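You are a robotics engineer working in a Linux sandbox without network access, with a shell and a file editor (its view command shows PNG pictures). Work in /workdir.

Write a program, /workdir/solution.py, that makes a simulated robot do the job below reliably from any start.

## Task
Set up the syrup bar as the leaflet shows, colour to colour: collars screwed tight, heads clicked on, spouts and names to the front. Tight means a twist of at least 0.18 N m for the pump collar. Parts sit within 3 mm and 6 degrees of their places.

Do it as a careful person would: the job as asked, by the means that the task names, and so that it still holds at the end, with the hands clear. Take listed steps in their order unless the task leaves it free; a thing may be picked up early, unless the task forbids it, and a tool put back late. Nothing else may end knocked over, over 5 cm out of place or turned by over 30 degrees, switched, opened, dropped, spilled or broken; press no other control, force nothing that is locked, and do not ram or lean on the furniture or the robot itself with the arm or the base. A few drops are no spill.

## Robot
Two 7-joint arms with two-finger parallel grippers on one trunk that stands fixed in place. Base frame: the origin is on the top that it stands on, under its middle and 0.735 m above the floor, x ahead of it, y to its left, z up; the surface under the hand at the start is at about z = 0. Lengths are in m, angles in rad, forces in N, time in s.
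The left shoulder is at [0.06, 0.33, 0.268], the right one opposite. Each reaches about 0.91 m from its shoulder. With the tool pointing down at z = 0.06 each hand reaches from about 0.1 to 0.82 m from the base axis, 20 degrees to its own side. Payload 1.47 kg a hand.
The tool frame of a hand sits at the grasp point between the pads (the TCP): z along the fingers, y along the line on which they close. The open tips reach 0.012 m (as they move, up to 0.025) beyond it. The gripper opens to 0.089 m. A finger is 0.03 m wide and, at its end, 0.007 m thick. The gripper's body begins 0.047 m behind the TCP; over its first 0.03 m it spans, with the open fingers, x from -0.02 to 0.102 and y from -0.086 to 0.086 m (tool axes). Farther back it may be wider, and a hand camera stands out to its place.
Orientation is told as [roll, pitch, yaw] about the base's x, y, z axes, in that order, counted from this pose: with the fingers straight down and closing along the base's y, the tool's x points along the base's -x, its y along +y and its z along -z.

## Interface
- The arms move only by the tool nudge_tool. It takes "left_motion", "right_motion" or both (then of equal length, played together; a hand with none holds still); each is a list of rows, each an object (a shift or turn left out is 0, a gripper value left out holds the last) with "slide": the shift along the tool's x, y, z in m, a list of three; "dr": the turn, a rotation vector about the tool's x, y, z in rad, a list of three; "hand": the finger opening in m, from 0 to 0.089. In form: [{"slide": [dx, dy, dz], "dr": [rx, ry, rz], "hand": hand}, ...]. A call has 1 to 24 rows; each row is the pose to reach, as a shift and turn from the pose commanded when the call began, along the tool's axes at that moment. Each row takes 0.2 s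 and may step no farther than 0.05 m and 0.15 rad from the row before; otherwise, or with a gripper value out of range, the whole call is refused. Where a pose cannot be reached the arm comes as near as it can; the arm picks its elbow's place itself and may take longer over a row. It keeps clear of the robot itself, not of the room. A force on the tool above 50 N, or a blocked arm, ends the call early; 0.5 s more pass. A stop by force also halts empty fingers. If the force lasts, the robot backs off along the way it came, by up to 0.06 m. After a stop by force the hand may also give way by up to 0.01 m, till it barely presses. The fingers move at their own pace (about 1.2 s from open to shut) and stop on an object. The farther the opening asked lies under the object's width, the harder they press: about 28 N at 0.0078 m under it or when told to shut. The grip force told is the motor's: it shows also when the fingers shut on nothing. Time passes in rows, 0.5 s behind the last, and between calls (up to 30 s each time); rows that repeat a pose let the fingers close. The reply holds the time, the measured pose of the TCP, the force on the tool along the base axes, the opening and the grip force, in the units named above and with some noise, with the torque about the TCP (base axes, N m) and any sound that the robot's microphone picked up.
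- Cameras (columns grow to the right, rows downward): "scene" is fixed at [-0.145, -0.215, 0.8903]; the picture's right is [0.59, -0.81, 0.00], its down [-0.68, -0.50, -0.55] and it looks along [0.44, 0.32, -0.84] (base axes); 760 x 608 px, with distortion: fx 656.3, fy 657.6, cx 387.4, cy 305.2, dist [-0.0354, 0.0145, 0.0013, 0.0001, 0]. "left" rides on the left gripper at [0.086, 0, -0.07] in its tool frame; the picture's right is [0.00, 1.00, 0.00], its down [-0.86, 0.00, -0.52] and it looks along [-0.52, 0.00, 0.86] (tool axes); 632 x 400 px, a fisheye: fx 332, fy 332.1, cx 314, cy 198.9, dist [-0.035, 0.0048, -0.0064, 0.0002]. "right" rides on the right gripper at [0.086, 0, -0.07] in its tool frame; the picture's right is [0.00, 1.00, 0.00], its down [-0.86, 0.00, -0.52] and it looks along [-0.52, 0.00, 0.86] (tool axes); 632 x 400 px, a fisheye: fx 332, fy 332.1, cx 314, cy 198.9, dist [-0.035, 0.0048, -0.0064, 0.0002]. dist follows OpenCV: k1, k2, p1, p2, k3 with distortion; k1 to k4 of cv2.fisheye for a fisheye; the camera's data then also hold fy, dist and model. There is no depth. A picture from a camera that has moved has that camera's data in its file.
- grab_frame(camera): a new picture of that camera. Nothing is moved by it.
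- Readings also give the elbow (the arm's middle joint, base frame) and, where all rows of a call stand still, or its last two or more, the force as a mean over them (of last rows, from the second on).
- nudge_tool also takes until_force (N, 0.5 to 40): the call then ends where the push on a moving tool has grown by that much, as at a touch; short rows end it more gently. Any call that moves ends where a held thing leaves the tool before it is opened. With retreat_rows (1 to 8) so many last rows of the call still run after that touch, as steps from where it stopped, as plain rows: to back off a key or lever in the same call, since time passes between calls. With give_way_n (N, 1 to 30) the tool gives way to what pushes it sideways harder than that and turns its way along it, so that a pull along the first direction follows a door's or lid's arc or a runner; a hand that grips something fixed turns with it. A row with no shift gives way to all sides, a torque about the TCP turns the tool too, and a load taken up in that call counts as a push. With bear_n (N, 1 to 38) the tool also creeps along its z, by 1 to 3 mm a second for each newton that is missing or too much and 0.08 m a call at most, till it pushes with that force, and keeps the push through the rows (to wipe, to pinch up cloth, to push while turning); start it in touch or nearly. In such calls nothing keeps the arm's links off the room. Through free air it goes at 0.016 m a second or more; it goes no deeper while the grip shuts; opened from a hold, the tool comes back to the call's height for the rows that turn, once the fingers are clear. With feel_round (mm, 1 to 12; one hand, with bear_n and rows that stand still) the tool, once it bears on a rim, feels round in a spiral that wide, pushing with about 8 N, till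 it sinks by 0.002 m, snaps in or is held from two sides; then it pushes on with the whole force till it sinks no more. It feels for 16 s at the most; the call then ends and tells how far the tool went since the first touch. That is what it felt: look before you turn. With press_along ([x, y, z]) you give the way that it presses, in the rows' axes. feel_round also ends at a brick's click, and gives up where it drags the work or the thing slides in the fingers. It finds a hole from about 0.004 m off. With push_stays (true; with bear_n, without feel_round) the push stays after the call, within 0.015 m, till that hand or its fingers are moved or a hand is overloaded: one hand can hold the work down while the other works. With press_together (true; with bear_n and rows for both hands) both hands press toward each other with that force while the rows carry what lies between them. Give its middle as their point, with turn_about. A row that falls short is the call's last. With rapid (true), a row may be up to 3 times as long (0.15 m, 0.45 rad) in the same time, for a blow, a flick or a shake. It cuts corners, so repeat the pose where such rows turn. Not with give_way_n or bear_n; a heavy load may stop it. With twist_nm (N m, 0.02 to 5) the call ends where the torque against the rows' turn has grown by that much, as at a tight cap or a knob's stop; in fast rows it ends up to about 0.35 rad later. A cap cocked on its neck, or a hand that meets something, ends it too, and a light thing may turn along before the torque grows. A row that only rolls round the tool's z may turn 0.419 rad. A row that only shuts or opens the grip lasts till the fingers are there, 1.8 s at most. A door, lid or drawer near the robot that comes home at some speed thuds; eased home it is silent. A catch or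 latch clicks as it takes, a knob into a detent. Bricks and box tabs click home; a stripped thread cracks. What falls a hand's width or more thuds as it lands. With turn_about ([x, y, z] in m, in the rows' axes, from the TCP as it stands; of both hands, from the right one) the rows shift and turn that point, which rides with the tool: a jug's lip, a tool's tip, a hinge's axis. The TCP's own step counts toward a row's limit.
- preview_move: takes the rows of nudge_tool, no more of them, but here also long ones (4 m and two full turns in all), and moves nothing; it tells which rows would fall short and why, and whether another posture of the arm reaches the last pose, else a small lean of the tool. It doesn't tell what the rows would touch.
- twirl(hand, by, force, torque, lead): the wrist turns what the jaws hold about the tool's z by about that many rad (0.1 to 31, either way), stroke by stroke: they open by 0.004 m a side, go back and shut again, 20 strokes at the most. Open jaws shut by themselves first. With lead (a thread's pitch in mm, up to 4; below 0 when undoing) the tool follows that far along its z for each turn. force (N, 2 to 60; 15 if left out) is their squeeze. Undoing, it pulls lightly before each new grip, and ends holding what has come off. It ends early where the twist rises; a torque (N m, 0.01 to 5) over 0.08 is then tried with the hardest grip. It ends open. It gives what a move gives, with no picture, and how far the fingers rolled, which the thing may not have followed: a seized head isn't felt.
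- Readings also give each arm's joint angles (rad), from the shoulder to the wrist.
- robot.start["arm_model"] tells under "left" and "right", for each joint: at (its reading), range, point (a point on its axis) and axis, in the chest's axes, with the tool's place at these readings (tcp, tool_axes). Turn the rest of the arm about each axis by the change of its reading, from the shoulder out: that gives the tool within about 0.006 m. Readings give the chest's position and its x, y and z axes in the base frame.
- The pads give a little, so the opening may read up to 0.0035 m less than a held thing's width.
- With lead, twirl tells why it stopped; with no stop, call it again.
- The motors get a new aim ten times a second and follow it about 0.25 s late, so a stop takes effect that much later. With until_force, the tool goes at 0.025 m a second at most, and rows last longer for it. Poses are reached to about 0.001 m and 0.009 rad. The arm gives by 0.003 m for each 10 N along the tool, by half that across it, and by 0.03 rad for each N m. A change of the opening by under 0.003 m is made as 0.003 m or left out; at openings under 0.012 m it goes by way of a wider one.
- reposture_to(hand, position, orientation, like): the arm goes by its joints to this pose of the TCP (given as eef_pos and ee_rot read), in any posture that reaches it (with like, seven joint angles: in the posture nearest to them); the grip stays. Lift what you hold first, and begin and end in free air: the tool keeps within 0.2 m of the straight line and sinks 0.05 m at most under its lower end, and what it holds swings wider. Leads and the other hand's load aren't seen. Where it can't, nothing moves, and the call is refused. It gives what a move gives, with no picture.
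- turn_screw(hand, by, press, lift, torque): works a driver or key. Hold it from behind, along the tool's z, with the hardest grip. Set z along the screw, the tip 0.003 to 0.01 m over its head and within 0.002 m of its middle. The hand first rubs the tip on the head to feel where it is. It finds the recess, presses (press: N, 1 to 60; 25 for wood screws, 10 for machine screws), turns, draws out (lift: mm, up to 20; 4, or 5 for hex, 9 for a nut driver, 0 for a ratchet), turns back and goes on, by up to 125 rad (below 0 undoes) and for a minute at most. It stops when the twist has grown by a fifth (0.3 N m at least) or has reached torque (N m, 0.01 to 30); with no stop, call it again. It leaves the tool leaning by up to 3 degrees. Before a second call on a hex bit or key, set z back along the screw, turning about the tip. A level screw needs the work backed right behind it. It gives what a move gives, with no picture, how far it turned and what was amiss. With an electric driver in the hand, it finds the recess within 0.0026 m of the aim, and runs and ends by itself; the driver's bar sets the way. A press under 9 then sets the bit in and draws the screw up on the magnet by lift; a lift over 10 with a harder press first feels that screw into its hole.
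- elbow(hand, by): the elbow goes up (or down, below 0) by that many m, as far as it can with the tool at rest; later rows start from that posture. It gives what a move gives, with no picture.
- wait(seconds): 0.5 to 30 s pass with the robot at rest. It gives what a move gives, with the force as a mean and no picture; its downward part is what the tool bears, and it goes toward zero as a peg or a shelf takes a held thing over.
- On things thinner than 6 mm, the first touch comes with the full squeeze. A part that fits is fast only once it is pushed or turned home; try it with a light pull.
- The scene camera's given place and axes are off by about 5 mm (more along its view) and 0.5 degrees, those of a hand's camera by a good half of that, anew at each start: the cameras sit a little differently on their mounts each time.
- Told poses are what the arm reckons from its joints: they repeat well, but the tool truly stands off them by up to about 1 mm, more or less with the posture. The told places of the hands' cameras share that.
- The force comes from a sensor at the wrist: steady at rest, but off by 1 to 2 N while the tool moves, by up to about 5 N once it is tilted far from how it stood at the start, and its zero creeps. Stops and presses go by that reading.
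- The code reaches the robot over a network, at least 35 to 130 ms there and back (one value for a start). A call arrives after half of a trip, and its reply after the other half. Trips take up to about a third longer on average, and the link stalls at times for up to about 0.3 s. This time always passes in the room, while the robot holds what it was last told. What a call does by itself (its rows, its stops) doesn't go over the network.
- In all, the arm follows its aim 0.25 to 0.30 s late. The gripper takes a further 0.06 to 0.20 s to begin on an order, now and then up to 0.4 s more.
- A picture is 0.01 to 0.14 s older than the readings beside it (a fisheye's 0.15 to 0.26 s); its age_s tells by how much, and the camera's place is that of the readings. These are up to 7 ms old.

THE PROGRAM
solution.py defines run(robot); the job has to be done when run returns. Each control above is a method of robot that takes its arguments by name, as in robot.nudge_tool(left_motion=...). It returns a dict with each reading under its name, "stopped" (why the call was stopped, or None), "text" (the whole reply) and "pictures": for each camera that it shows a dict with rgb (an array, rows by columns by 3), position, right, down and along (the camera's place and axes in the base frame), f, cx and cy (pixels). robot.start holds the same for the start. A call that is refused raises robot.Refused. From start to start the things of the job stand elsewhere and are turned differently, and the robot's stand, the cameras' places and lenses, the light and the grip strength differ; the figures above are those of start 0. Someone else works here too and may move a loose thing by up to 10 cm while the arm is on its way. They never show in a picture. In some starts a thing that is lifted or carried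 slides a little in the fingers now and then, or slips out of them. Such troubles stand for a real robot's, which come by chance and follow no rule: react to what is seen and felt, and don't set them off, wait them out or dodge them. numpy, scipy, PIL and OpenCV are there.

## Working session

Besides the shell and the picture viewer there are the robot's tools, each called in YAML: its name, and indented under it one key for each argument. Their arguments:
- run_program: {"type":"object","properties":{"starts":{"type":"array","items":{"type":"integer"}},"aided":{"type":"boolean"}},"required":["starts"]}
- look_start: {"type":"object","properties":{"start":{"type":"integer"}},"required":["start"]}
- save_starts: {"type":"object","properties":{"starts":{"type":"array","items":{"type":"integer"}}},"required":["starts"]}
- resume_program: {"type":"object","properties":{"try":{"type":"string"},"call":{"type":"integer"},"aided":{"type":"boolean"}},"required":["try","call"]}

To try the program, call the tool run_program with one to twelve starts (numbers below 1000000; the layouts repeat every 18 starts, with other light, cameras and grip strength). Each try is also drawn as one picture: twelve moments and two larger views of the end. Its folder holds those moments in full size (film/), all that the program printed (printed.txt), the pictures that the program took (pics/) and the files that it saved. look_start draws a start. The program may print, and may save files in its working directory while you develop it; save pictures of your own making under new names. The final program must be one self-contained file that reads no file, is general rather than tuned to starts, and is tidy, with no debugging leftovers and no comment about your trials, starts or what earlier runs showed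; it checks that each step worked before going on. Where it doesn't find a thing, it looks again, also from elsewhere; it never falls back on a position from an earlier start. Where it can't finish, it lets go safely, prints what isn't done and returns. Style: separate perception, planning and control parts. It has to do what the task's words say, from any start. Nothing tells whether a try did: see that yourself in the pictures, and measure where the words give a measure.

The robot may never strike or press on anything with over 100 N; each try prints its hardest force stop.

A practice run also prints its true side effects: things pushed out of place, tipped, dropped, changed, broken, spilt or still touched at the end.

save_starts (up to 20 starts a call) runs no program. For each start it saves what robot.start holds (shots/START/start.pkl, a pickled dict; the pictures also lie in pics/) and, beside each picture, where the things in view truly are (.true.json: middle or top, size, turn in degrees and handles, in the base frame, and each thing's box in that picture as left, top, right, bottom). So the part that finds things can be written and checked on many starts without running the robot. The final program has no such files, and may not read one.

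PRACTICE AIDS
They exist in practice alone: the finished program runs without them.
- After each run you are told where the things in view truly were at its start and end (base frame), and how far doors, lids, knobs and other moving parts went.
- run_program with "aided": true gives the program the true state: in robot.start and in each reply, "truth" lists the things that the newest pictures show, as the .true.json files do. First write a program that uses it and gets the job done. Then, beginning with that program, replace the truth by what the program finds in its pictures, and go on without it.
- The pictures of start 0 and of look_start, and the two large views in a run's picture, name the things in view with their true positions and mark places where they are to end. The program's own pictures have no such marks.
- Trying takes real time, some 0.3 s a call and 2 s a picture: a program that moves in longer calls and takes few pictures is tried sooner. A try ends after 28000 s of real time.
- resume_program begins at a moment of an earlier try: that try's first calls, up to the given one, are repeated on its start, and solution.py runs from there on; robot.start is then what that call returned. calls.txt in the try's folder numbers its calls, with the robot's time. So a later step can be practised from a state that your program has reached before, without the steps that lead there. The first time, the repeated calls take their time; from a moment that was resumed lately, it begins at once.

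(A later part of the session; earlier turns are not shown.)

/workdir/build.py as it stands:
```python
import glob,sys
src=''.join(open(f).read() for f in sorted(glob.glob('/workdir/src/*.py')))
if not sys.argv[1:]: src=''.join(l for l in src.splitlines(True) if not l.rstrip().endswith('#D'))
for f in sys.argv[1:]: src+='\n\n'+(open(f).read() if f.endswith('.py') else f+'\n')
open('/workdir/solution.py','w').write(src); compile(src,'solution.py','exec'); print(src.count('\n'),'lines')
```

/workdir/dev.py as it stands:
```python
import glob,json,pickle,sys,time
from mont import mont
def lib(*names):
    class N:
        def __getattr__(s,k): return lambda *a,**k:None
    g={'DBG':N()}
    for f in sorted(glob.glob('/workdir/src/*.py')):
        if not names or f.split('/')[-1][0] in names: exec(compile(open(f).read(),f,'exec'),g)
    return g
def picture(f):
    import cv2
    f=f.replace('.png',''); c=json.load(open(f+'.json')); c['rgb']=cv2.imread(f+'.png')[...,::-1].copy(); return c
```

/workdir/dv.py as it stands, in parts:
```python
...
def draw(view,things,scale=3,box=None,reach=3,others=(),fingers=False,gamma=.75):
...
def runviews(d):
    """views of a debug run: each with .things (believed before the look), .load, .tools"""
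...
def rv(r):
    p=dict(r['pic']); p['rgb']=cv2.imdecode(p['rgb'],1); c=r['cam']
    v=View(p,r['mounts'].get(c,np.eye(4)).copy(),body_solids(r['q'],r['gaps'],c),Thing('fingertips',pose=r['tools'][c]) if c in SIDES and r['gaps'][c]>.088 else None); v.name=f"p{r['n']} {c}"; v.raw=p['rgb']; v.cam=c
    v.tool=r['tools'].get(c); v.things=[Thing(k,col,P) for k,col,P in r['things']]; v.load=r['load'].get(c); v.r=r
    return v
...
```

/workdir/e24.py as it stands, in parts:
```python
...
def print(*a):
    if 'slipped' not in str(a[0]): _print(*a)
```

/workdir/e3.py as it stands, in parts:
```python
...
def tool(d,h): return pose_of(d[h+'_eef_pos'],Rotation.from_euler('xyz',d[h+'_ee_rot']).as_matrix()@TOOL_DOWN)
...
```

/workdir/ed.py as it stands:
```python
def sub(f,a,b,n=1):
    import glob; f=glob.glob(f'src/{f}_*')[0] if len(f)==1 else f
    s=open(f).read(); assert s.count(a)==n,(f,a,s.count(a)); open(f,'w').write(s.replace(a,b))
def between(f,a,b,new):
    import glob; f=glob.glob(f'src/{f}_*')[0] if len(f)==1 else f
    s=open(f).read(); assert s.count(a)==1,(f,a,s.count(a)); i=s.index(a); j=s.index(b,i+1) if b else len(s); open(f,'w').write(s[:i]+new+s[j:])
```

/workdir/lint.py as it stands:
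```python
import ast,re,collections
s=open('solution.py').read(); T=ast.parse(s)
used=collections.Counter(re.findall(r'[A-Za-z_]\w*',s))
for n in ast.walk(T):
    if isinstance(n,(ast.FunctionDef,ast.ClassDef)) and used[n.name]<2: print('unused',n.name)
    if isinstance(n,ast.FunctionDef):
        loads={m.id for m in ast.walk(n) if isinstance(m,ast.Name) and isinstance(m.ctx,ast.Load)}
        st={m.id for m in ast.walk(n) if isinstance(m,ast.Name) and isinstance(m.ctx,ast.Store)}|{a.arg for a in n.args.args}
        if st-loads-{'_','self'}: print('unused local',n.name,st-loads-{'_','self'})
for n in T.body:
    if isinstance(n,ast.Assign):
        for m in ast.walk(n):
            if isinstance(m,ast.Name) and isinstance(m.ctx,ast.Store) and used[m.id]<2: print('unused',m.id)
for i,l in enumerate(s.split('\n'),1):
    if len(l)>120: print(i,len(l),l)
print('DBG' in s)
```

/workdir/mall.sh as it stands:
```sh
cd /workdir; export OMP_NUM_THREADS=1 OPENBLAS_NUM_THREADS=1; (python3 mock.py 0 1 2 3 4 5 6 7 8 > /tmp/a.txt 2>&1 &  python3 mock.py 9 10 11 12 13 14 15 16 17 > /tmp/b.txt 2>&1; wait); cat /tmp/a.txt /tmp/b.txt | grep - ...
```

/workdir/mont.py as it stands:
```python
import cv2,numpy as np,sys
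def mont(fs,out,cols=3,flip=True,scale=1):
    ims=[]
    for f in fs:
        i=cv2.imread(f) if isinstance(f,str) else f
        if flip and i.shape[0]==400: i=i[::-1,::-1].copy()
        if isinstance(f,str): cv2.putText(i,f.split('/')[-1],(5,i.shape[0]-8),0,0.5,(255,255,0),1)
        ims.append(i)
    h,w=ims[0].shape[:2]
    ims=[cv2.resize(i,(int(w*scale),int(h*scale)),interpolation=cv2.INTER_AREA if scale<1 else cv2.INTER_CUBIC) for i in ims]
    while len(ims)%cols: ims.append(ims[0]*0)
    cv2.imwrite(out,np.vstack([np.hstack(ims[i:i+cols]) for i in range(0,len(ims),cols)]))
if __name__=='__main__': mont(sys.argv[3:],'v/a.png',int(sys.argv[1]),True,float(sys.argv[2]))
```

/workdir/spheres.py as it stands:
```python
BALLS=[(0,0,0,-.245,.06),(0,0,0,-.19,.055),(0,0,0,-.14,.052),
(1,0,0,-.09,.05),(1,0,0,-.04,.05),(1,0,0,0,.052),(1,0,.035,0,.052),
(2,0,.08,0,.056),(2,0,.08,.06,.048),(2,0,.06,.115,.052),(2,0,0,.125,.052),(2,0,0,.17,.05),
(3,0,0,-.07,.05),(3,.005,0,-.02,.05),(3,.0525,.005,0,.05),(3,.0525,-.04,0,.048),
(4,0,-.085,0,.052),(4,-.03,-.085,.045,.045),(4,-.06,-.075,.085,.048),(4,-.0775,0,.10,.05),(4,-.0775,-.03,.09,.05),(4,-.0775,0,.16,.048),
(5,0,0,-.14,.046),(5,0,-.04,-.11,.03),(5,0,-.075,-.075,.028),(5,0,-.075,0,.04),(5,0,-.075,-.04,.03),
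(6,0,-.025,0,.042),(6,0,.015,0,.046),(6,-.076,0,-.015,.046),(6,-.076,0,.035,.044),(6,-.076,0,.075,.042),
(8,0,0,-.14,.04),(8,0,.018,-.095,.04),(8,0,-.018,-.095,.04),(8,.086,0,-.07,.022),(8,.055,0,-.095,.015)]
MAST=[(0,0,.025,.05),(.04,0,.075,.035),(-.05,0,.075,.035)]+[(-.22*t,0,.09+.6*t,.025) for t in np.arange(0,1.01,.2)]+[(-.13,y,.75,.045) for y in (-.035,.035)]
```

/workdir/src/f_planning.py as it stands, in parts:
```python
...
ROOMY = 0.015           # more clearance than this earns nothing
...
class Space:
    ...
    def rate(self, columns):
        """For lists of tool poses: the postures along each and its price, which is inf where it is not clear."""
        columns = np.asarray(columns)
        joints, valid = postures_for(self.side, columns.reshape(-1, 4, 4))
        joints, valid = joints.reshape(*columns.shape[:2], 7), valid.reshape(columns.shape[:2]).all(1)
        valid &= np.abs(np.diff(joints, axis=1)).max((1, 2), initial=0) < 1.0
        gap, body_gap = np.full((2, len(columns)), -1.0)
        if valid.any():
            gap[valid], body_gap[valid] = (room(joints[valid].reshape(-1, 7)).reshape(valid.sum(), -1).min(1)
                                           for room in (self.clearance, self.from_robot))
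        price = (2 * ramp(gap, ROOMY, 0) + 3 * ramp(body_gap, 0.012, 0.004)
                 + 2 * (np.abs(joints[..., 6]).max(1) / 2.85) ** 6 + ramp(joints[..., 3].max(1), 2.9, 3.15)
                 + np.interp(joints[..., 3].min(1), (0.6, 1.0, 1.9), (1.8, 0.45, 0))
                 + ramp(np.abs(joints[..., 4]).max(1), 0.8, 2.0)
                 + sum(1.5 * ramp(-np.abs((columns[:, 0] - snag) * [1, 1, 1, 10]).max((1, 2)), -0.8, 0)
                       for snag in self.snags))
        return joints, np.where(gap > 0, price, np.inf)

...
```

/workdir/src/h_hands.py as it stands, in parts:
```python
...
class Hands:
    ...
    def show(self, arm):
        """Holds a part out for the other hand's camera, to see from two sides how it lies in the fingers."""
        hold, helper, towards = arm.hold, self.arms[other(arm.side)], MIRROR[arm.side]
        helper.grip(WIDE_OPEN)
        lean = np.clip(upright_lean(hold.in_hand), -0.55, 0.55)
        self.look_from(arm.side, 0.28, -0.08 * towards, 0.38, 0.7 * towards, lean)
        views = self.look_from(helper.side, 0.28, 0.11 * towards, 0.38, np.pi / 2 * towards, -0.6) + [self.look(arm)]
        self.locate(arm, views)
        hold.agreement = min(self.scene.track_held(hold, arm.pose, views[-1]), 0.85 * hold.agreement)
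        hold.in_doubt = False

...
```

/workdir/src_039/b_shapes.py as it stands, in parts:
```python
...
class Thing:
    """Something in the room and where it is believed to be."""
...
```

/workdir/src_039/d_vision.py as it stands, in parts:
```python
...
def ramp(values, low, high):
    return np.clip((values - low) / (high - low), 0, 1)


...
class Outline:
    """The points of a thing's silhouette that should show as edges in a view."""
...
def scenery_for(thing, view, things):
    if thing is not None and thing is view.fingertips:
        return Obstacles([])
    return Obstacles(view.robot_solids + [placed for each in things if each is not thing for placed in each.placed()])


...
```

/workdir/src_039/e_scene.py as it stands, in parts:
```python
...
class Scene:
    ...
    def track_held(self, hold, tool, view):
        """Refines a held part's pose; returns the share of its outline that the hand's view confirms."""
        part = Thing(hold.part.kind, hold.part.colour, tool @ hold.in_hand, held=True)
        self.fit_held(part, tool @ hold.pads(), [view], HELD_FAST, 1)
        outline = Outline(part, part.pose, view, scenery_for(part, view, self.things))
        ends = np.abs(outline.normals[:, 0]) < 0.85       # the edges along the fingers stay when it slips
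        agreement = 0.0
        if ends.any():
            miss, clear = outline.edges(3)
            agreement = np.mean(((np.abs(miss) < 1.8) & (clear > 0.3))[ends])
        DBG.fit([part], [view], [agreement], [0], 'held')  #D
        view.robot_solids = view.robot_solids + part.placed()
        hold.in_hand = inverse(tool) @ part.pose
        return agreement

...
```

```bash
sleep 240; cat /tmp/a.txt /tmp/b.txt
```

```text
7 3 [0.29 0.18]  C0/-13 R | l 1.7 pick 48/75/2.4 put 13/13/2.7 |  cpu 26
7 4 [0.19 0.16]  C4/-13 C4/-52 R | l 0.7 pick 29/75/2.4 put 27/27/2.5 |  cpu 56
7 5 [0.22 0.23]  C9/-26 R | l 3.1 pick 51/73/2.4 put 10/10/2.7 |  cpu 41
7 6 [0.29 0.18]  C0/-26 R | l 1.1 pick 46/75/2.4 put 24/24/2.6 |  cpu 24
7 7 [0.29 0.19]  C0/-26 R | l 1.3 pick 49/75/2.4 put 16/16/2.7 |  cpu 21
7 8 [0.31 0.18]  C4/-13 R | l 1.2 pick 49/75/2.4 put 21/21/2.6 | bottle 2.7 cpu 20
7 9 [0.15 0.15]  C9/-52 | l 2.1 pick 48/99/1.8 put 2/44/2.5 |  cpu 27
7 10 [0.18 0.18]  C4/-52 | l 2.0 pick 48/99/1.8 put 3/45/2.5 |  cpu 36
5 3 [0.23 0.12]  C4/-13 | r 2.6 pick 3/80/2.3 put 31/34/1.1 |  cpu 59
5 4 [0.31 0.14]  C0/-13 R | l 2.5 pick 12/99/1.9 put 27/27/2.7 |  cpu 45
5 5 [0.33 0.2 ]  R | l 2.4 pick 12/99/1.9 put 25/25/2.6 |  cpu 16
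5 6 [0.21 0.12]  C4/-0 | r 2.6 pick 3/80/2.3 put 19/19/1.1 |  cpu 60
5 7 [0.22 0.14]  C4/-26 R | l 2.4 pick 12/99/1.9 put 18/18/2.6 |  cpu 64
5 8 [0.31 0.15]  R | l 2.4 pick 12/99/1.9 put 29/31/2.6 |  cpu 31
5 9 [0.21 0.14]  C4/-26 R | l 2.4 pick 12/99/1.9 put 22/22/2.5 |  cpu 59
5 10 [0.24 0.06]  | r 2.8 pick 0/81/2.2 put 17/18/1.5 |  cpu 21
0 3 [0.37 0.21]  R | l 0.5 pick 50/86/2.2 put 31/46/2.5 |  cpu 13
0 4 [0.32 0.22]  R | l 0.5 pick 50/86/2.2 put 31/38/2.5 |  cpu 13
0 5 [0.33 0.2 ]  C0/-13 R | l 0.9 pick 50/86/2.2 put 26/26/2.6 |  cpu 26
0 6 [0.36 0.2 ]  C0/-13 R | l 0.7 pick 50/86/2.2 put 28/28/2.6 |  cpu 24
0 7 [0.22 0.2 ]  [collar 25] C4/-52 | l 0.5 pick 40/86/2.2 put 31/55/2.4 |  cpu 66
0 8 [0.25 0.24]  C9/-0 | l 1.1 pick 50/86/2.2 put 17/17/2.7 |  cpu 39
0 9 [0.32 0.21]  [bottle 8] C0/-13 | l 1.2 pick 50/86/2.2 put 15/15/2.7 |  cpu 112
0 10 [0.21 0.17]  [head 19] C4/-26 | l 0.9 pick 33/86/2.2 put 21/21/2.6 |  cpu 54
4 3 [0.34 0.19]  C4/0 | r 1.8 pick 48/53/2.6 put 17/52/0.9 |  cpu 22
4 4 [0.25 0.23]  C14/26 | r 1.4 pick 48/71/2.4 put 31/36/0.9 |  cpu 46
4 5 [0.33 0.18]  C4/13 | r 1.1 pick 49/51/2.6 put 23/23/1.6 |  cpu 24
4 6 [0.28 0.22]  C4/26 C9/0 | r 1.5 pick 48/53/2.6 put 17/47/1.0 |  cpu 67
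4 7 [0.2  0.22]  C14/26 | r 1.0 pick 48/72/2.4 put 16/16/1.4 |  cpu 47
4 8 [0.36 0.15]  | r 1.1 pick 49/51/2.6 put 31/33/1.5 |  cpu 6
4 9 [0.25 0.25]  C14/-0 | r 1.5 pick 48/72/2.4 put 17/51/0.9 |  cpu 41
4 10 [0.33 0.18]  C4/-0 | r 1.4 pick 49/51/2.6 put 31/47/1.0 |  cpu 27
17 3 [0.24 0.19]  C0/-26 | l 0.7 pick 47/89/2.2 put 21/21/2.6 |  cpu 21
17 4 [0.24 0.22]  C4/-13 | l 0.4 pick 47/89/2.2 put 31/36/2.5 |  cpu 14
17 5 [0.3  0.24]  | l 1.0 pick 47/89/2.2 put 17/17/2.6 |  cpu 5
17 6 [0.23 0.19]  C4/-26 | l 0.4 pick 47/89/2.2 put 31/35/2.5 |  cpu 15
17 7 [0.26 0.14]  C4/-13 | l 0.6 pick 47/89/2.2 put 31/34/2.6 |  cpu 16
17 8 [0.26 0.22]  C4/-26 | l 0.4 pick 47/89/2.2 put 31/39/2.5 |  cpu 17
17 9 [0.26 0.17]  C4/-13 | l 0.5 pick 47/89/2.2 put 31/37/2.5 |  cpu 19
17 10 [0.29 0.15]  C4/-0 | l 1.2 pick 47/89/2.2 put 14/14/2.7 |  cpu 16
11 3 [0.3  0.12]  R | r 1.6 pick 50/77/2.3 put 17/33/1.0 |  cpu 15
11 4 [0.24 0.22]  C4/-26 R | l 1.1 pick 51/87/2.2 put 14/14/2.6 |  cpu 22
11 5 [0.33 0.19]  C4/-26 R | l 0.9 pick 51/87/2.2 put 16/16/2.6 |  cpu 20
11 6 [0.29 0.23]  R | l 1.3 pick 51/87/2.2 put 13/13/2.6 |  cpu 11
11 7 [0.24 0.14]  C4/-26 R | l 2.4 pick 34/86/2.2 put 12/12/2.7 |  cpu 57
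11 8 [0.32 0.14]  C4/-26 R | l 0.5 pick 51/87/2.2 put 31/33/2.6 |  cpu 22
11 9 [0.24 0.17]  C4/-13 R | l 1.2 pick 51/87/2.2 put 14/14/2.7 |  cpu 32
11 10 [0.26 0.24]  C4/-0 R | l 0.8 pick 51/87/2.2 put 25/25/2.6 |  cpu 18
14 3 [0.28 0.14]  | l 0.4 pick 50/99/1.8 put 17/89/2.0 |  cpu 7
14 4 [0.24 0.18]  | l 1.7 pick 48/92/2.1 put 7/35/2.5 |  cpu 6
14 5 [0.23 0.21]  | l 1.3 pick 49/90/1.4 put 10/41/2.5 | head 3.4 cpu 5
14 6 [0.3  0.14]  | l 1.0 pick 50/99/1.8 put 11/84/2.1 |  cpu 7
14 7 [0.28 0.15]  | l 0.4 pick 50/99/1.8 put 17/88/2.0 |  cpu 6
14 8 [0.27 0.16]  | l 0.8 pick 42/92/2.1 put 13/44/2.5 |  cpu 6
14 9 [0.33 0.14]  C4/-0 | l 0.4 pick 50/99/1.8 put 17/89/2.0 |  cpu 19
14 10 [0.24 0.18]  R | l 0.4 pick 49/91/2.1 put 31/40/2.5 |  cpu 14
2 3 [0.33 0.09]  R | l 2.3 pick 49/91/0.9 put 15/15/2.7 |  cpu 26
2 4 [0.34 0.11]  C4/-13 R | l 0.8 pick 50/88/1.0 put 31/63/2.4 |  cpu 22
2 5 [0.32 0.09]  R | l 3.1 pick 49/91/0.9 put 11/11/2.7 |  cpu 94
2 6 [0.34 0.11]  R | l 3.1 pick 49/91/0.9 put 10/12/2.7 |  cpu 63
2 7 [0.29 0.09]  C4/-13 R | r 1.4 pick 50/69/2.5 put 31/48/1.3 |  cpu 22
2 8 [0.33 0.09]  R | r 1.5 pick 50/69/2.5 put 31/47/1.0 |  cpu 13
2 9 [0.35 0.11]  R | r 1.5 pick 50/69/2.5 put 31/40/1.1 |  cpu 12
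2 10 [0.33 0.1 ]  C4/-13 R | l 0.7 pick 50/88/1.0 put 31/67/2.4 |  cpu 21
10 3 [0.33 0.26]  R | l 0.8 pick 49/91/2.1 put 31/32/2.6 |  cpu 16
10 4 [0.26 0.32]  C4/-13 R | l 1.0 pick 49/91/2.1 put 17/17/2.6 |  cpu 24
10 5 [0.28 0.27]  C0/-13 R | l 0.7 pick 49/91/2.1 put 28/28/2.5 |  cpu 30
10 6 [0.36 0.25]  R | l 2.3 pick 34/88/2.3 put 16/16/2.7 |  cpu 19
10 7 [0.31 0.28]  R | l 1.0 pick 49/91/2.1 put 18/18/2.6 |  cpu 17
10 8 [0.28 0.28]  C0/-26 R | l 0.7 pick 49/91/2.1 put 28/28/2.5 |  cpu 29
10 9 [0.31 0.26]  C0/-13 R | l 0.9 pick 49/91/2.1 put 26/26/2.6 |  cpu 36
10 10 [0.32 0.26]  C0/-13 R | l 1.5 pick 49/91/2.1 put 14/14/2.7 |  cpu 35
```

```bash
cd /workdir && python3 - <<'E'
from ed import *
sub('src/f_planning.py',"price = (2 * ramp(gap, ROOMY, 0) + 3 * ramp(body_gap, 0.012, 0.004)","price = (2 * ramp(gap, ROOMY, 0) + 1.5 * ramp(gap, 0.005, 0) + 3 * ramp(body_gap, 0.012, 0.004)")
E
ls runs/039_start223/snap* | head -30 | tr '\n' ' '; grep -n "" runs/039_start223/calls.txt | sed -n 44,56p | cut -c1-150
```

```text
runs/039_start223/snap1071.2.pkl runs/039_start223/snap1140.8.pkl runs/039_start223/snap1193.0.pkl runs/039_start223/snap1319.1.pkl runs/039_start223/snap195.7.pkl runs/039_start223/snap250.1.pkl runs/039_start223/snap299.0.pkl runs/039_start223/snap349.2.pkl runs/039_start223/snap412.8.pkl runs/039_start223/snap461.9.pkl runs/039_start223/snap559.9.pkl runs/039_start223/snap60.5.pkl runs/039_start223/snap767.9.pkl runs/039_start223/snap916.0.pkl runs/039_start223/snap995.8.pkl 44:44 100.5 s reposture_to
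45:45 101.6 s wait
46:46 101.6 s grab_frame
47:47 108.7 s nudge_tool
48:48 109.8 s wait
49:49 109.8 s grab_frame
50:50 111.1 s wait
51:51 112.2 s wait
52:52 113.3 s nudge_tool
53:53 115.1 s nudge_tool
54:54 117.1 s reposture_to
55:55 119.4 s reposture_to
56:56 120.9 s reposture_to
```

```bash
cd /workdir && python3 build.py dbg.py "DBG.STOP=20; DBG.RESUME='/workdir/runs/039_start223/snap60.5.pkl'"
```

```text
2523 lines
```

resume_program:
  try: "039_start223"
  call: 53

```text
start 223: the program ran to its end; ended at 1641 s after 840 calls; force stops 1, the hardest at 50 N; side effects: none; picture: runs/041_start223/film.png
truly, at the start (base frame, m): syrup caddy middle [0.232, 0.178, 0.02], turned -172.0 degrees; yellow syrup bottle middle [0.068, 0.465, 0.061], turned 132.0 degrees; yellow syrup pump middle [0.403, 0.315, 0.088], turned -94.0 degrees; yellow name card middle [0.395, -0.065, 0.028], turned -91.0 degrees; red syrup bottle middle [0.277, 0.338, 0.061], turned -45.0 degrees; red syrup pump middle [0.412, 0.439, 0.088], turned -94.0 degrees; red name card middle [0.395, -0.145, 0.028], turned -91.0 degrees; green syrup bottle middle [0.348, 0.609, 0.061], turned -79.0 degrees; green syrup pump middle [0.408, 0.377, 0.088], turned -94.0 degrees; green name card middle [0.396, 0.015, 0.028], turned -91.0 degrees; pump collar middle [0.213, 0.052, 0.009], turned -113.0 degrees; yellow pump head middle [0.178, -0.181, 0.012], turned -89.0 degrees; pump collar middle [0.205, -0.044, 0.009], turned -80.0 degrees; red pump head middle [0.307, 0.013, 0.012], turned -107.0 degrees; pump collar middle [0.133, -0.044, 0.009], turned -79.0 degrees; green pump head middle [0.317, -0.125, 0.012], turned -108.0 degrees
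truly, at the end (base frame, m): syrup caddy middle [0.256, 0.165, 0.02], turned 137.0 degrees; yellow syrup bottle middle [0.303, 0.097, 0.075], turned -43.0 degrees; yellow syrup pump middle [0.303, 0.097, 0.104], turned 162.0 degrees; yellow name card middle [0.34, 0.137, 0.047], turned 137.0 degrees; red syrup bottle middle [0.244, 0.152, 0.075], turned 139.0 degrees; red syrup pump middle [0.243, 0.151, 0.104], turned -163.0 degrees; red name card middle [0.283, 0.192, 0.047], turned 137.0 degrees; green syrup bottle middle [0.186, 0.206, 0.075], turned 137.0 degrees; green syrup pump middle [0.186, 0.206, 0.104], turned -164.0 degrees; green name card middle [0.222, 0.246, 0.047], turned 137.0 degrees; pump collar middle [0.186, 0.206, 0.132], turned 138.0 degrees; yellow pump head middle [0.313, 0.109, 0.18], turned 137.0 degrees; pump collar middle [0.303, 0.097, 0.132], turned -76.0 degrees; red pump head middle [0.254, 0.163, 0.18], turned 136.0 degrees; pump collar middle [0.244, 0.152, 0.132], turned -72.0 degrees; green pump head middle [0.196, 0.218, 0.18], turned 138.0 degrees
Trouble: not where it was: caddy
Trouble: the red bottle seems to have slipped in the fingers
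Trouble: the green bottle seems to have slipped in the fingers
Trouble: the green bottle seems to have slipped in the fingers
Trouble: the green bottle seems to have slipped in the fingers
Trouble: the green bottle seems to have slipped in the fingers
Trouble: the green bottle seems to have slipped in the fingers
Trouble: the green bottle seems to have slipped in the fingers
Trouble: the green bottle seems to have slipped in the fingers
Trouble: the yellow pump seems to have slipped in the fingers
Trouble: the green pump seems to have slipped in the fingers
The syrup bar is set up.
done 15 pictures 168 cpu 123
```

```bash
cd /workdir; ./lg 041_start223 1 95; ./lg 041_start223 | grep -n -B3 -A2 "reply.*force" | head -30
```

```text
 134 p0 fit caddy 0.01/0.87 [232.5 177.5 0. ] -172.5 0.0 
 134 p0 TROUBLE not where it was: caddy
 155 p2 found caddy [0.11 1.7 ] [188.7 208.3 0. ] 0 
 186 p3 fit red head 0.97/1.00 [322.1 8.3 0. ] -106.9 0.0 
 196 p4 fit red head 0.85/1.00 [321.8 8.1 0. ] -107.3 0.0 
 200 p5 fit red head 0.91/1.00 [321.9 8.1 0. ] -107.3 0.0 
 202 p5 took red head l [322.3 7.8 28.2] F [-0.2 0.7 0.6] gap 0.0257
 238 p7 found red head [0.9 2. ] [ 280.2 -220.9 -0. ] 0 
 274 p8 fit caddy 0.76/0.88 [188.3 208.2 0. ] -172.1 0.0 
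 283 p9 fit caddy 0.74/0.71 [188.1 208.3 0. ] -172.1 0.0 
 287 p10 fit caddy 0.67/0.58 [188.1 208.4 0. ] -172.1 0.0 
 289 p10 took caddy r [183.7 241.1 41.6] F [-0.1 0.5 0.4] gap 0.0493
 294 p10 dragged [0.267 0.163] 136 caddy r [283.1 184.2 44.9] F [ -4.3 1.9 -11.4] gap 0.0493
 323 p12 found caddy [0.68 1.59] [255.8 164.5 0. ] 0 
 333 p13 fit red bottle 0.65/1.00 [277.2 337.2 -0. ] 44.5 0.0 
 342 p14 fit red bottle 0.67/1.00 [276.7 337.4 -0. ] 46.7 0.0 
 348 p15 fit red bottle 0.72/0.83 [276.5 337.3 -0. ] 46.6 0.0 
 350 p15 took red bottle l [278.5 338.7 86.7] F [0.2 0.5 0. ] gap 0.0499
 357 p16 held red bottle 0.55/0.00 [243.4 151.6 232.6] -43.0 0.3 
 357 p16 TROUBLE the red bottle seems to have slipped in the fingers
 373 p19 shown red bottle 0.87/0.60 [279.4 80.6 293.9] -40.3 0.9 
 373 p19 held red bottle 0.74/0.00 [279.5 80.6 293.8] -40.3 0.9 
 376 p20 held red bottle 0.72/0.00 [244.1 152.2 232.5] -133.1 0.1 
 376 p20 fit caddy 0.80/0.77 [255.5 164.5 0. ] 137.0 0.0 
 386 p21 held red bottle 0.97/0.00 [242.8 151.6 47.7] -133.1 0.1 
 386 p21 fit caddy 0.78/0.77 [255.6 164.7 0. ] 137.0 0.0 
 387 p21 over red bottle l [242.3 150. 130.5] F [ 0.3 -0.3 -1.6] gap 0.0496
 392 p21 down 0.9 True red bottle l [243.1 150.2 101.3] F [-0.3 0.1 -1.1] gap 0.0496
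 396 p22 fit red bottle 0.67/0.80 [244.1 152.4 13.3] -131.9 0.0 
 396 p22 verify [-0.1 -0.7 -0.7] 1.2 red bottle
 396 p22 fit red bottle 0.66/0.81 [244.2 152.4 14. ] -131.7 0.0 
 404 p23 fit yellow bottle 0.74/0.48 [ 67.7 464.3 -0. ] 42.3 0.0 
 413 p24 fit yellow bottle 0.70/1.00 [ 68.1 464.2 -0. ] 41.0 0.0 
 419 p25 fit yellow bottle 0.70/0.84 [ 68.2 464.1 -0. ] 41.0 0.0 
 421 p25 took yellow bottle l [ 65.5 467.3 86.5] F [-0.2 0.4 0.2] gap 0.0499
 431 p26 held yellow bottle 0.74/0.00 [301.7 97.4 232.5] -133.0 0.1 
 431 p26 fit caddy 0.57/0.30 [256.1 164.9 0. ] 136.9 0.0 
 440 p27 held yellow bottle 0.72/0.00 [303.2 97.6 48.3] -133.0 0.1 
 440 p27 fit caddy 0.67/0.46 [256.2 164.9 0. ] 136.7 0.0 
 442 p27 over yellow bottle l [305. 94.5 130. ] F [ 0.9 -0.3 -1.6] gap 0.0499
 447 p27 down -0.2 True yellow bottle l [305.4 94.6 100.6] F [0.9 0.1 0.4] gap 0.0499
 450 p28 fit yellow bottle 0.75/0.78 [302.9 97.2 13.4] -132.6 0.0 
 450 p28 verify [-0.4 -0.2 -0.6] 0.7 yellow bottle
 450 p28 fit yellow bottle 0.73/0.78 [303.1 97.1 14. ] -132.7 0.0 
 456 p29 fit green bottle 0.63/1.00 [348. 610.4 -0. ] 10.4 0.0 
 465 p30 fit green bottle 0.67/1.00 [348.5 608.4 -0. ] 10.5 0.0 
 471 p31 fit green bottle 0.59/0.82 [348.5 608. -0. ] 10.7 0.0 
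 474 p31 took green bottle l [347.7 611.3 86.1] F [-0.4 0.3 0.3] gap 0.0496
 482 p32 held green bottle 0.71/0.00 [186.2 206.8 232.3] -133.0 0.1 
 482 p32 fit caddy 0.74/0.35 [256.1 164.9 0. ] 137.0 0.0 
 491 p33 held green bottle 0.00/0.00 [185.5 206.5 48.4] -133.0 0.1 
 491 p33 TROUBLE the green bottle seems to have slipped in the fingers
 503 p36 shown green bottle 0.94/0.68 [278.1 83.6 294.4] -130.2 0.7 
 503 p36 held green bottle 0.81/0.00 [278.2 83.5 294.3] -130.2 0.7 
 506 p37 held green bottle 0.90/0.00 [185. 206.4 232.6] -133.0 0.2 
 506 p37 fit caddy 0.71/0.36 [256. 165. 0.] 137.0 0.0 
 516 p38 held green bottle 0.25/0.00 [186.4 206.6 48.3] -133.0 0.2 
 516 p38 TROUBLE the green bottle seems to have slipped in the fingers
 528 p41 shown green bottle 0.94/0.67 [278.3 81.9 294. ] -130.1 0.5 
 528 p41 held green bottle 0.77/0.00 [278.4 81.8 293.9] -130.1 0.5 
 532 p42 held green bottle 0.74/0.00 [185.8 206. 233.1] -132.9 0.1 
 532 p42 fit caddy 0.73/0.36 [255.8 165. 0. ] 137.0 0.0 
 541 p43 held green bottle 0.38/0.00 [185. 206.4 47.4] -132.9 0.1 
 541 p43 TROUBLE the green bottle seems to have slipped in the fingers
 552 p46 shown green bottle 0.94/0.69 [278.2 81.7 293.6] -130.0 0.3 
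 552 p46 held green bottle 0.87/0.00 [278.2 81.6 293.6] -130.0 0.3 
 556 p47 held green bottle 0.84/0.00 [185.3 206.2 232. ] -133.1 0.1 
 556 p47 fit caddy 0.73/0.35 [255.9 164.6 0. ] 137.0 0.0 
 565 p48 held green bottle 0.25/0.00 [186.4 205.9 48.9] -132.7 0.3 
 565 p48 TROUBLE the green bottle seems to have slipped in the fingers
 578 p51 shown green bottle 0.94/0.68 [277.4 82.1 294.1] -130.1 0.1 
 578 p51 held green bottle 0.81/0.00 [277.4 82. 294. ] -130.1 0.1 
 581 p52 held green bottle 0.71/0.00 [184.6 206.7 232.3] -133.1 0.2 
 581 p52 fit caddy 0.73/0.35 [256. 165. 0.] 137.0 0.0 
 591 p53 held green bottle 0.12/0.00 [187.3 207.1 48.6] -133.1 0.2 
 591 p53 TROUBLE the green bottle seems to have slipped in the fingers
 601 p56 shown green bottle 0.94/0.67 [278.1 81.7 293.9] -130.2 0.3 
 601 p56 held green bottle 0.77/0.00 [278.2 81.6 293.8] -130.2 0.3 
 604 p57 held green bottle 0.87/0.00 [186.4 206.4 232.6] -133.0 0.2 
 604 p57 fit caddy 0.71/0.36 [256. 164.6 0. ] 136.9 0.0 
 614 p58 held green bottle 0.25/0.00 [184.8 207. 48. ] -133.0 0.2 
 614 p58 TROUBLE the green bottle seems to have slipped in the fingers
 625 p61 shown green bottle 0.95/0.67 [277.7 82.7 294.1] -130.1 0.2 
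 625 p61 held green bottle 0.71/0.00 [277.8 82.5 294. ] -130.1 0.2 
 629 p62 held green bottle 0.74/0.00 [186.1 206. 232.8] -132.9 0.2 
 629 p62 fit caddy 0.71/0.36 [255.9 164.8 0. ] 136.9 0.0 
 638 p63 held green bottle 0.12/0.00 [185.3 207.3 47.7] -133.4 0.1 
 638 p63 TROUBLE the green bottle seems to have slipped in the fingers
 649 p66 shown green bottle 0.95/0.68 [278.3 82.1 293.7] -130.2 0.4 
 649 p66 held green bottle 0.97/0.00 [278.4 82. 293.6] -130.2 0.4 
 653 p67 held green bottle 0.68/0.00 [185.8 205.7 232.9] -133.1 0.0 
 653 p67 fit caddy 0.70/0.36 [255.9 164.6 0. ] 136.9 0.0 
 662 p68 held green bottle 0.38/0.00 [185.8 206.4 48.1] -133.1 0.0 
 662 p68 fit caddy 0.92/0.21 [256. 164.8 0. ] 137.0 0.0 
 664 p68 over green bottle l [187.3 205.3 129.9] F [ 0.9 -0.4 -1.7] gap 0.0496
208- 1263 p126 felt 6.8 yellow head l [302.2 97.3 201.7] F [-0.4 -0.9 9. ] gap 0.0257
209- 1266 p127 fit yellow head 0.91/0.96 [302.5 98.2 173.1] 136.8 0.0 
210- 1266 p127 verify [ 0.8 -0.3 0.1] -0.2 yellow head
211: 1286 p127 reply stopped in row 1 (left hand): the force on the tool passed its limit at 50 N (the readings are from after the stop); the commanded pose is now the mea {'
212- 1286 p127 press -0.2 True yellow head l [303.6 97. 215.6] F [-0.1 -0.4 1.8] gap 0.0
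213- 1290 p128 fit yellow head 0.84/0.89 [302.3 97.3 168.2] 137.3 0.0 
```

```bash
cd /workdir && cat ov.py | head -40; ls runs/041_start223/pics | sed -n 30,40p
```

```text
from kin import *
from cam import *
import pickle,sys
from mont import mont
exec(open('spheres.py').read())
def draw(c,ql,qr,gap=.089):
    im=c['rgb'][...,::-1].copy(); im=cv2.resize(im,None,fx=1.25,fy=1.25,interpolation=cv2.INTER_CUBIC)
    cols=[(0,0,255),(0,160,0),(255,0,0),(0,140,255),(255,0,255),(160,160,0),(0,0,120),(0,0,0),(255,255,0)]
    S=[]
    for h,q in (('left',ql),('right',qr)):
        F=frames(h,q)
        for l,x,y,z,r in BALLS: S.append((l,F[l][0]+F[l][1]@[x,y*SG[h],z],r))
    S+=[(0,np.array(m[:3]),m[3]) for m in MAST]
    for l,P,r in S:
        v=P-c['position']; 
        if v@c['along']<.1: continue
        v/=np.linalg.norm(v); a=np.cross(v,[0,1,0]);a/=np.linalg.norm(a);b=np.cross(v,a);t=np.linspace(0,6.283,30)[:,None]
        uv=proj(c,P+r*(a*np.cos(t)+b*np.sin(t)))*1.25
        if np.abs(uv).max()<1500: cv2.polylines(im,[uv.astype(np.int32)],True,cols[l],1,cv2.LINE_AA)
    return im
def start(s):
    d=pickle.load(open(f'shots/{s}/start.pkl','rb')); return draw(d['pictures']['scene'],d['left_joint angles'],d['right_joint angles'])
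if __name__=='__main__':
    L=pickle.load(open('runs/006_start1/log.pkl','rb'))
    mont([draw(*L[i]) for i in (1,4,8)]+[start(15),start(0),start(13)],'v/a.png',2,False)
170_left.png
173_left.json
173_left.png
180_left.json
180_left.png
186_left.json
186_left.png
191_right.json
191_right.png
193_left.json
193_left.png
```

```bash
cd /workdir && sed -n 40,80p dv.py; cat mont.py
```

```text
        for v in views:
            o=Outline(t,t.pose,v,scenery_for(t,v,allt))
            if len(o.points)>8:
                d,w=o.edges(2); R.append(np.c_[d,w])
        if R:
            R=np.vstack(R); w=R[:,1]; print(f'  {str(t):14s} n {len(R):5d} clear {w.mean():.2f} mean {np.average(R[:,0],weights=w+1e-9):+.2f} rms {np.sqrt(np.average(R[:,0]**2,weights=w+1e-9)):.2f}',end=' '); print((t.pose[:3,3]-t.p0[:3,3])*1000,round(np.degrees(wrap(yaw_of(t.pose)-yaw_of(t.p0))),1))
def mshow(m): print('mount',m[:3,3]*1000,np.degrees(turn_of(m)))
def racks(T):
    out=[]
    for kind,k2 in (('pump','rack'),('card','holder')):
        P=np.array([t.pose[:2,3] for t in T if t.kind==kind])
        if len(P)<3: continue
        d=np.linalg.svd(P-P.mean(0))[2][0]; out.append(Thing(k2,None,flat_pose(*P.mean(0),np.arctan2(d[1],d[0]))))
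    return out
def startviews(s,cams=('scene','left','right')):
    d=pickle.load(open(f'shots/{s}/start.pkl','rb')); V=[]
    for c in cams:
        v=View(d['pictures'][c],np.eye(4),body_solids({h:d[h+'_joint angles'] for h in SIDES},{h:d[h+'_finger_gap'] for h in SIDES},c)); v.name=f'{s} {c}'; v.raw=d['pictures'][c]['rgb']; V.append(v)
    return V
class A_:
    pass
def logviews(d,mounts=None):
    mounts=mounts or {h:np.eye(4) for h in SIDES}; V=[]
    for i,(c,p,q,g,T) in enumerate(pickle.load(open(d+'/log.pkl','rb'))):
        v=View(p,mounts.get(c,np.eye(4)),body_solids(q,g,c),Thing('fingertips',pose=T[c]) if c in SIDES and g[c]>.088 else None); v.name=f'{i} {c}'; v.raw=p['rgb']; v.cam=c; v.tools=T; v.q=q; v.gaps=g; V.append(v)
    return V,mounts
def runviews(d):
    """views of a debug run: each with .things (believed before the look), .load, .tools"""
    out=[]
    for name in sorted(glob.glob(sorted(glob.glob(f'runs/{d}*'))[0]+'/views*.pkl')):
        f=open(name,'rb')
        while True:
            try: r=pickle.load(f)
            except EOFError: break
            out.append(r)
    return out
def rv(r):
    p=dict(r['pic']); p['rgb']=cv2.imdecode(p['rgb'],1); c=r['cam']
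    v=View(p,r['mounts'].get(c,np.eye(4)).copy(),body_solids(r['q'],r['gaps'],c),Thing('fingertips',pose=r['tools'][c]) if c in SIDES and r['gaps'][c]>.088 else None); v.name=f"p{r['n']} {c}"; v.raw=p['rgb']; v.cam=c
    v.tool=r['tools'].get(c); v.things=[Thing(k,col,P) for k,col,P in r['things']]; v.load=r['load'].get(c); v.r=r
    return v
import cv2,numpy as np,sys
def mont(fs,out,cols=3,flip=True,scale=1):
    ims=[]
    for f in fs:
        i=cv2.imread(f) if isinstance(f,str) else f
        if flip and i.shape[0]==400: i=i[::-1,::-1].copy()
        if isinstance(f,str): cv2.putText(i,f.split('/')[-1],(5,i.shape[0]-8),0,0.5,(255,255,0),1)
        ims.append(i)
    h,w=ims[0].shape[:2]
    ims=[cv2.resize(i,(int(w*scale),int(h*scale)),interpolation=cv2.INTER_AREA if scale<1 else cv2.INTER_CUBIC) for i in ims]
    while len(ims)%cols: ims.append(ims[0]*0)
    cv2.imwrite(out,np.vstack([np.hstack(ims[i:i+cols]) for i in range(0,len(ims),cols)]))
if __name__=='__main__': mont(sys.argv[3:],'v/a.png',int(sys.argv[1]),True,float(sys.argv[2]))
```

```bash
cd /workdir && cat > x.py <<'E'
from dv import *
from mont import mont
R=runviews('041'); ims=[]
for n in (32,33,38,16,21,27):
    v=rv(R[n]); k,c,ih=v.load; t=Thing(k,c,v.tool@ih,held=True)
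    ims.append(draw(v,[t],2,520,others=[x for x in v.things if x.pose is not None],fingers=True))
mont(ims,'v/a.png',3,False)
E
python3 x.py
```

```text
(no output)
```

View /workdir/v/a.png

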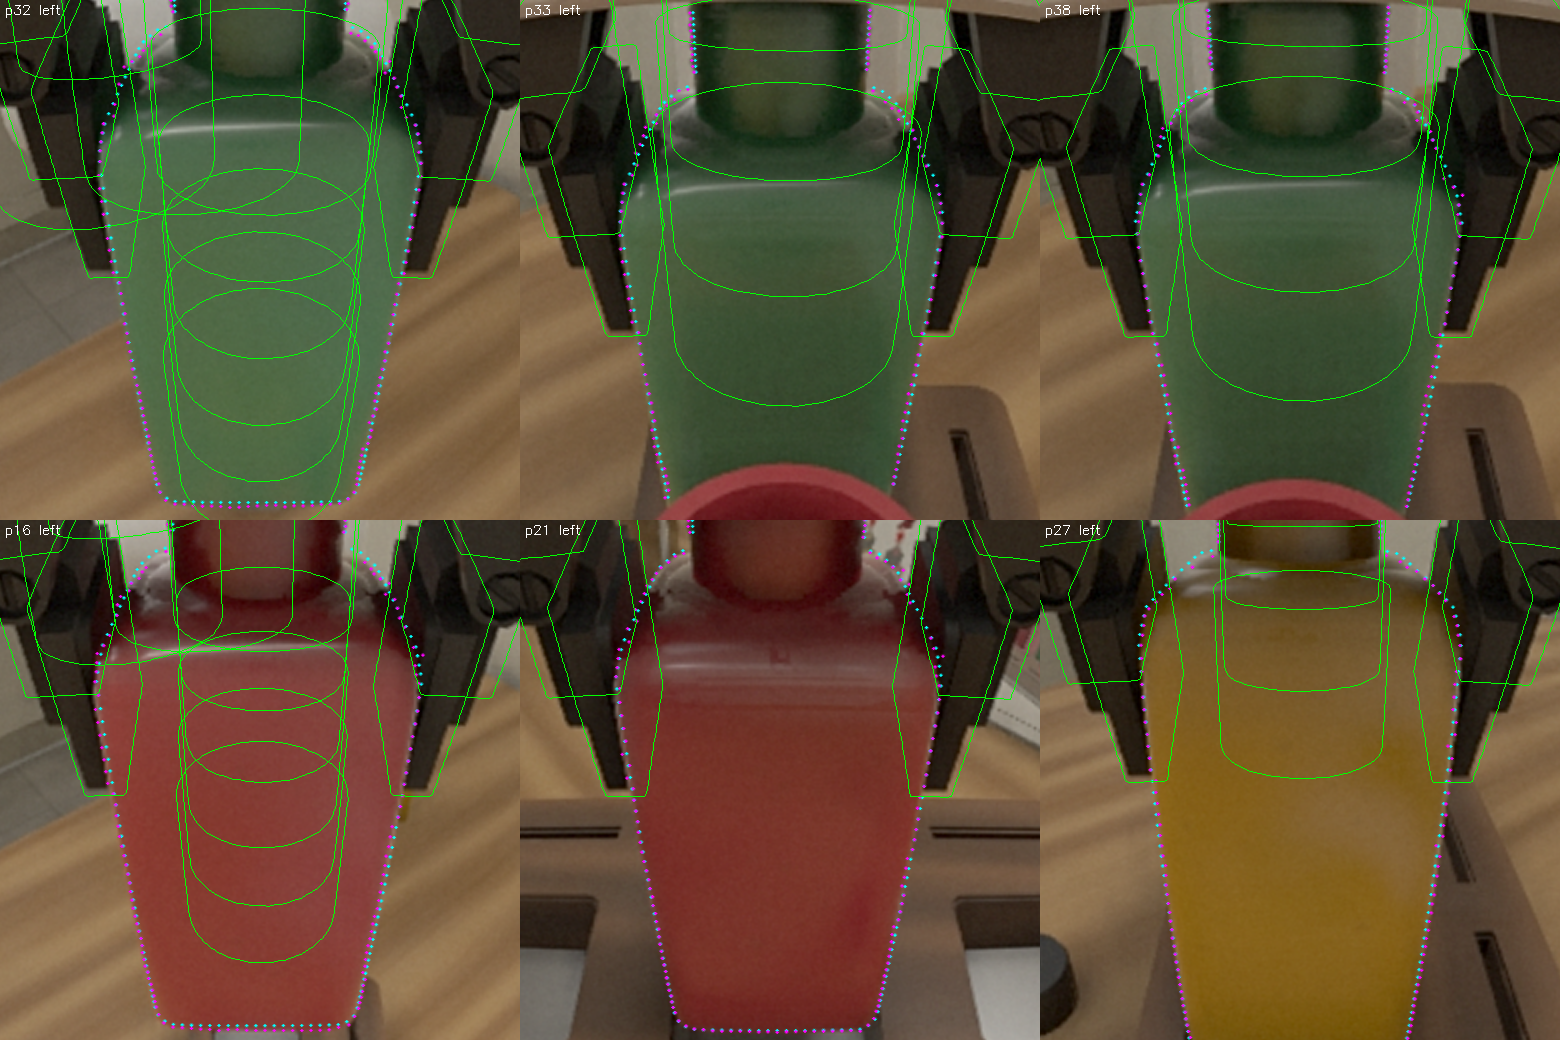

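```bash
cd /workdir && cat > x.py <<'E'
from dv import *
import collections
N=collections.defaultdict(list)
for d in ('041','039_start214','039_start221','037_start48','037_start49','037_start50','037_start51','037_start52','037_start53','037_start54'):
    for r in runviews(d):
        if r['load'].get(r['cam']):
            v=rv(r); k,c,ih=v.load; t=Thing(k,c,v.tool@ih,held=True)
            o=Outline(t,t.pose,v,scenery_for(t,v,v.things)); o2=Outline(t,t.pose,v,scenery_for(t,v,[]))
            N[k].append(((np.abs(o.normals[:,0])<.85).sum(),(np.abs(o2.normals[:,0])<.85).sum()))
for k,a in N.items():
    a=np.array(a); print(k,len(a),np.percentile(a[:,0],(0,5,25,50,100)),np.percentile(a[:,1],(0,5,25,50,100)))
E
python3 x.py; grep -h "held .* pump" runs/03[79]*/log.txt runs/041*/log.txt | awk '{print substr($6,1,3)}' | sort | uniq -c | tr '\n' ' '
```

```text
bottle 163 [ 8.  8. 29. 30. 62.] [26. 28. 30. 31. 62.]
pump 132 [46. 47. 48. 50. 83.] [46.   47.   48.75 50.   84.  ]
collar 70 [48. 52. 62. 63. 66.] [60. 61. 62. 63. 66.]
head 67 [43.  47.  52.5 55.  90. ] [46. 49. 53. 55. 90.]
card 80 [49. 49. 51. 72. 90.] [75.   77.95 81.   81.   90.  ]
      2 0.1       3 0.2       1 0.3      14 0.4      34 0.5      33 0.6      32 0.7      26 0.8      11 0.9 
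```

```bash
cd /workdir && python3 - <<'E'
from ed import *
sub('e','''        agreement = 0.0
        if ends.any():
''','''        agreement = hold.agreement
        if ends.sum() > 20:                               # else too much is hidden to tell
''')
sub('h','0.85 * hold.agreement)','0.75 * hold.agreement)')
E
python3 build.py && python3 lint.py && (timeout 570 bash mall.sh)
```

```text
2402 lines
unused __str__
False
      1 0 drag caddy 0.044 0.0
      1 0 done 15 time 902 calls 401 looks 99 cpu 26 [] caL2.0
      1 1 done 15 time 884 calls 401 looks 100 cpu 16 [] caR2.2
      2 2 drag rack 0.08 0.0
      1 2 done 15 time 923 calls 409 looks 100 cpu 25 [] 
      1 3 done 15 time 805 calls 363 looks 94 cpu 13 [] boL1.9
      1 4 drag caddy 0.044 -0.23
      1 4 done 15 time 879 calls 400 looks 99 cpu 33 [] 
      1 5 drag caddy 0.0 0.45
      1 5 drag rack 0.04 -0.0
      1 5 drag rack 0.04 0.0
      1 5 done 15 time 977 calls 444 looks 105 cpu 72 [] caL2.4
      1 6 done 15 time 788 calls 356 looks 94 cpu 13 [] 
      1 7 drag caddy 0.044 0.23
      1 7 drag caddy 0.023 0.67
      2 7 drag rack 0.08 0.0
      1 7 done 15 time 998 calls 451 looks 113 cpu 73 [] 
      1 8 done 15 time 862 calls 390 looks 97 cpu 16 [] boL2.0
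      1 9 done 15 time 891 calls 393 looks 94 cpu 16 [] 
      1 10 drag rack 0.12 -0.0
      1 10 drag rack 0.12 0.0
      1 10 done 15 time 875 calls 393 looks 103 cpu 22 [] 
      1 11 drag caddy 0.0 0.45
      2 11 drag rack 0.08 0.0
      1 11 done 15 time 929 calls 424 looks 108 cpu 38 [] 
      1 12 done 15 time 861 calls 392 looks 97 cpu 16 [] boL1.9
      1 13 done 15 time 882 calls 401 looks 100 cpu 16 [] coL5.5
      1 14 drag caddy 0.044 -0.0
      1 14 done 15 time 863 calls 387 looks 99 cpu 24 [] 
      1 15 done 15 time 835 calls 384 looks 100 cpu 14 [] 
      1 16 done 15 time 813 calls 369 looks 94 cpu 14 [] 
      1 17 drag caddy 0.0 0.23
      1 17 done 15 time 868 calls 391 looks 102 cpu 26 [] 
```

```bash
cd /workdir && cp solution.py solution_042.txt && cp -r src src_042
```

```text
(no output)
```

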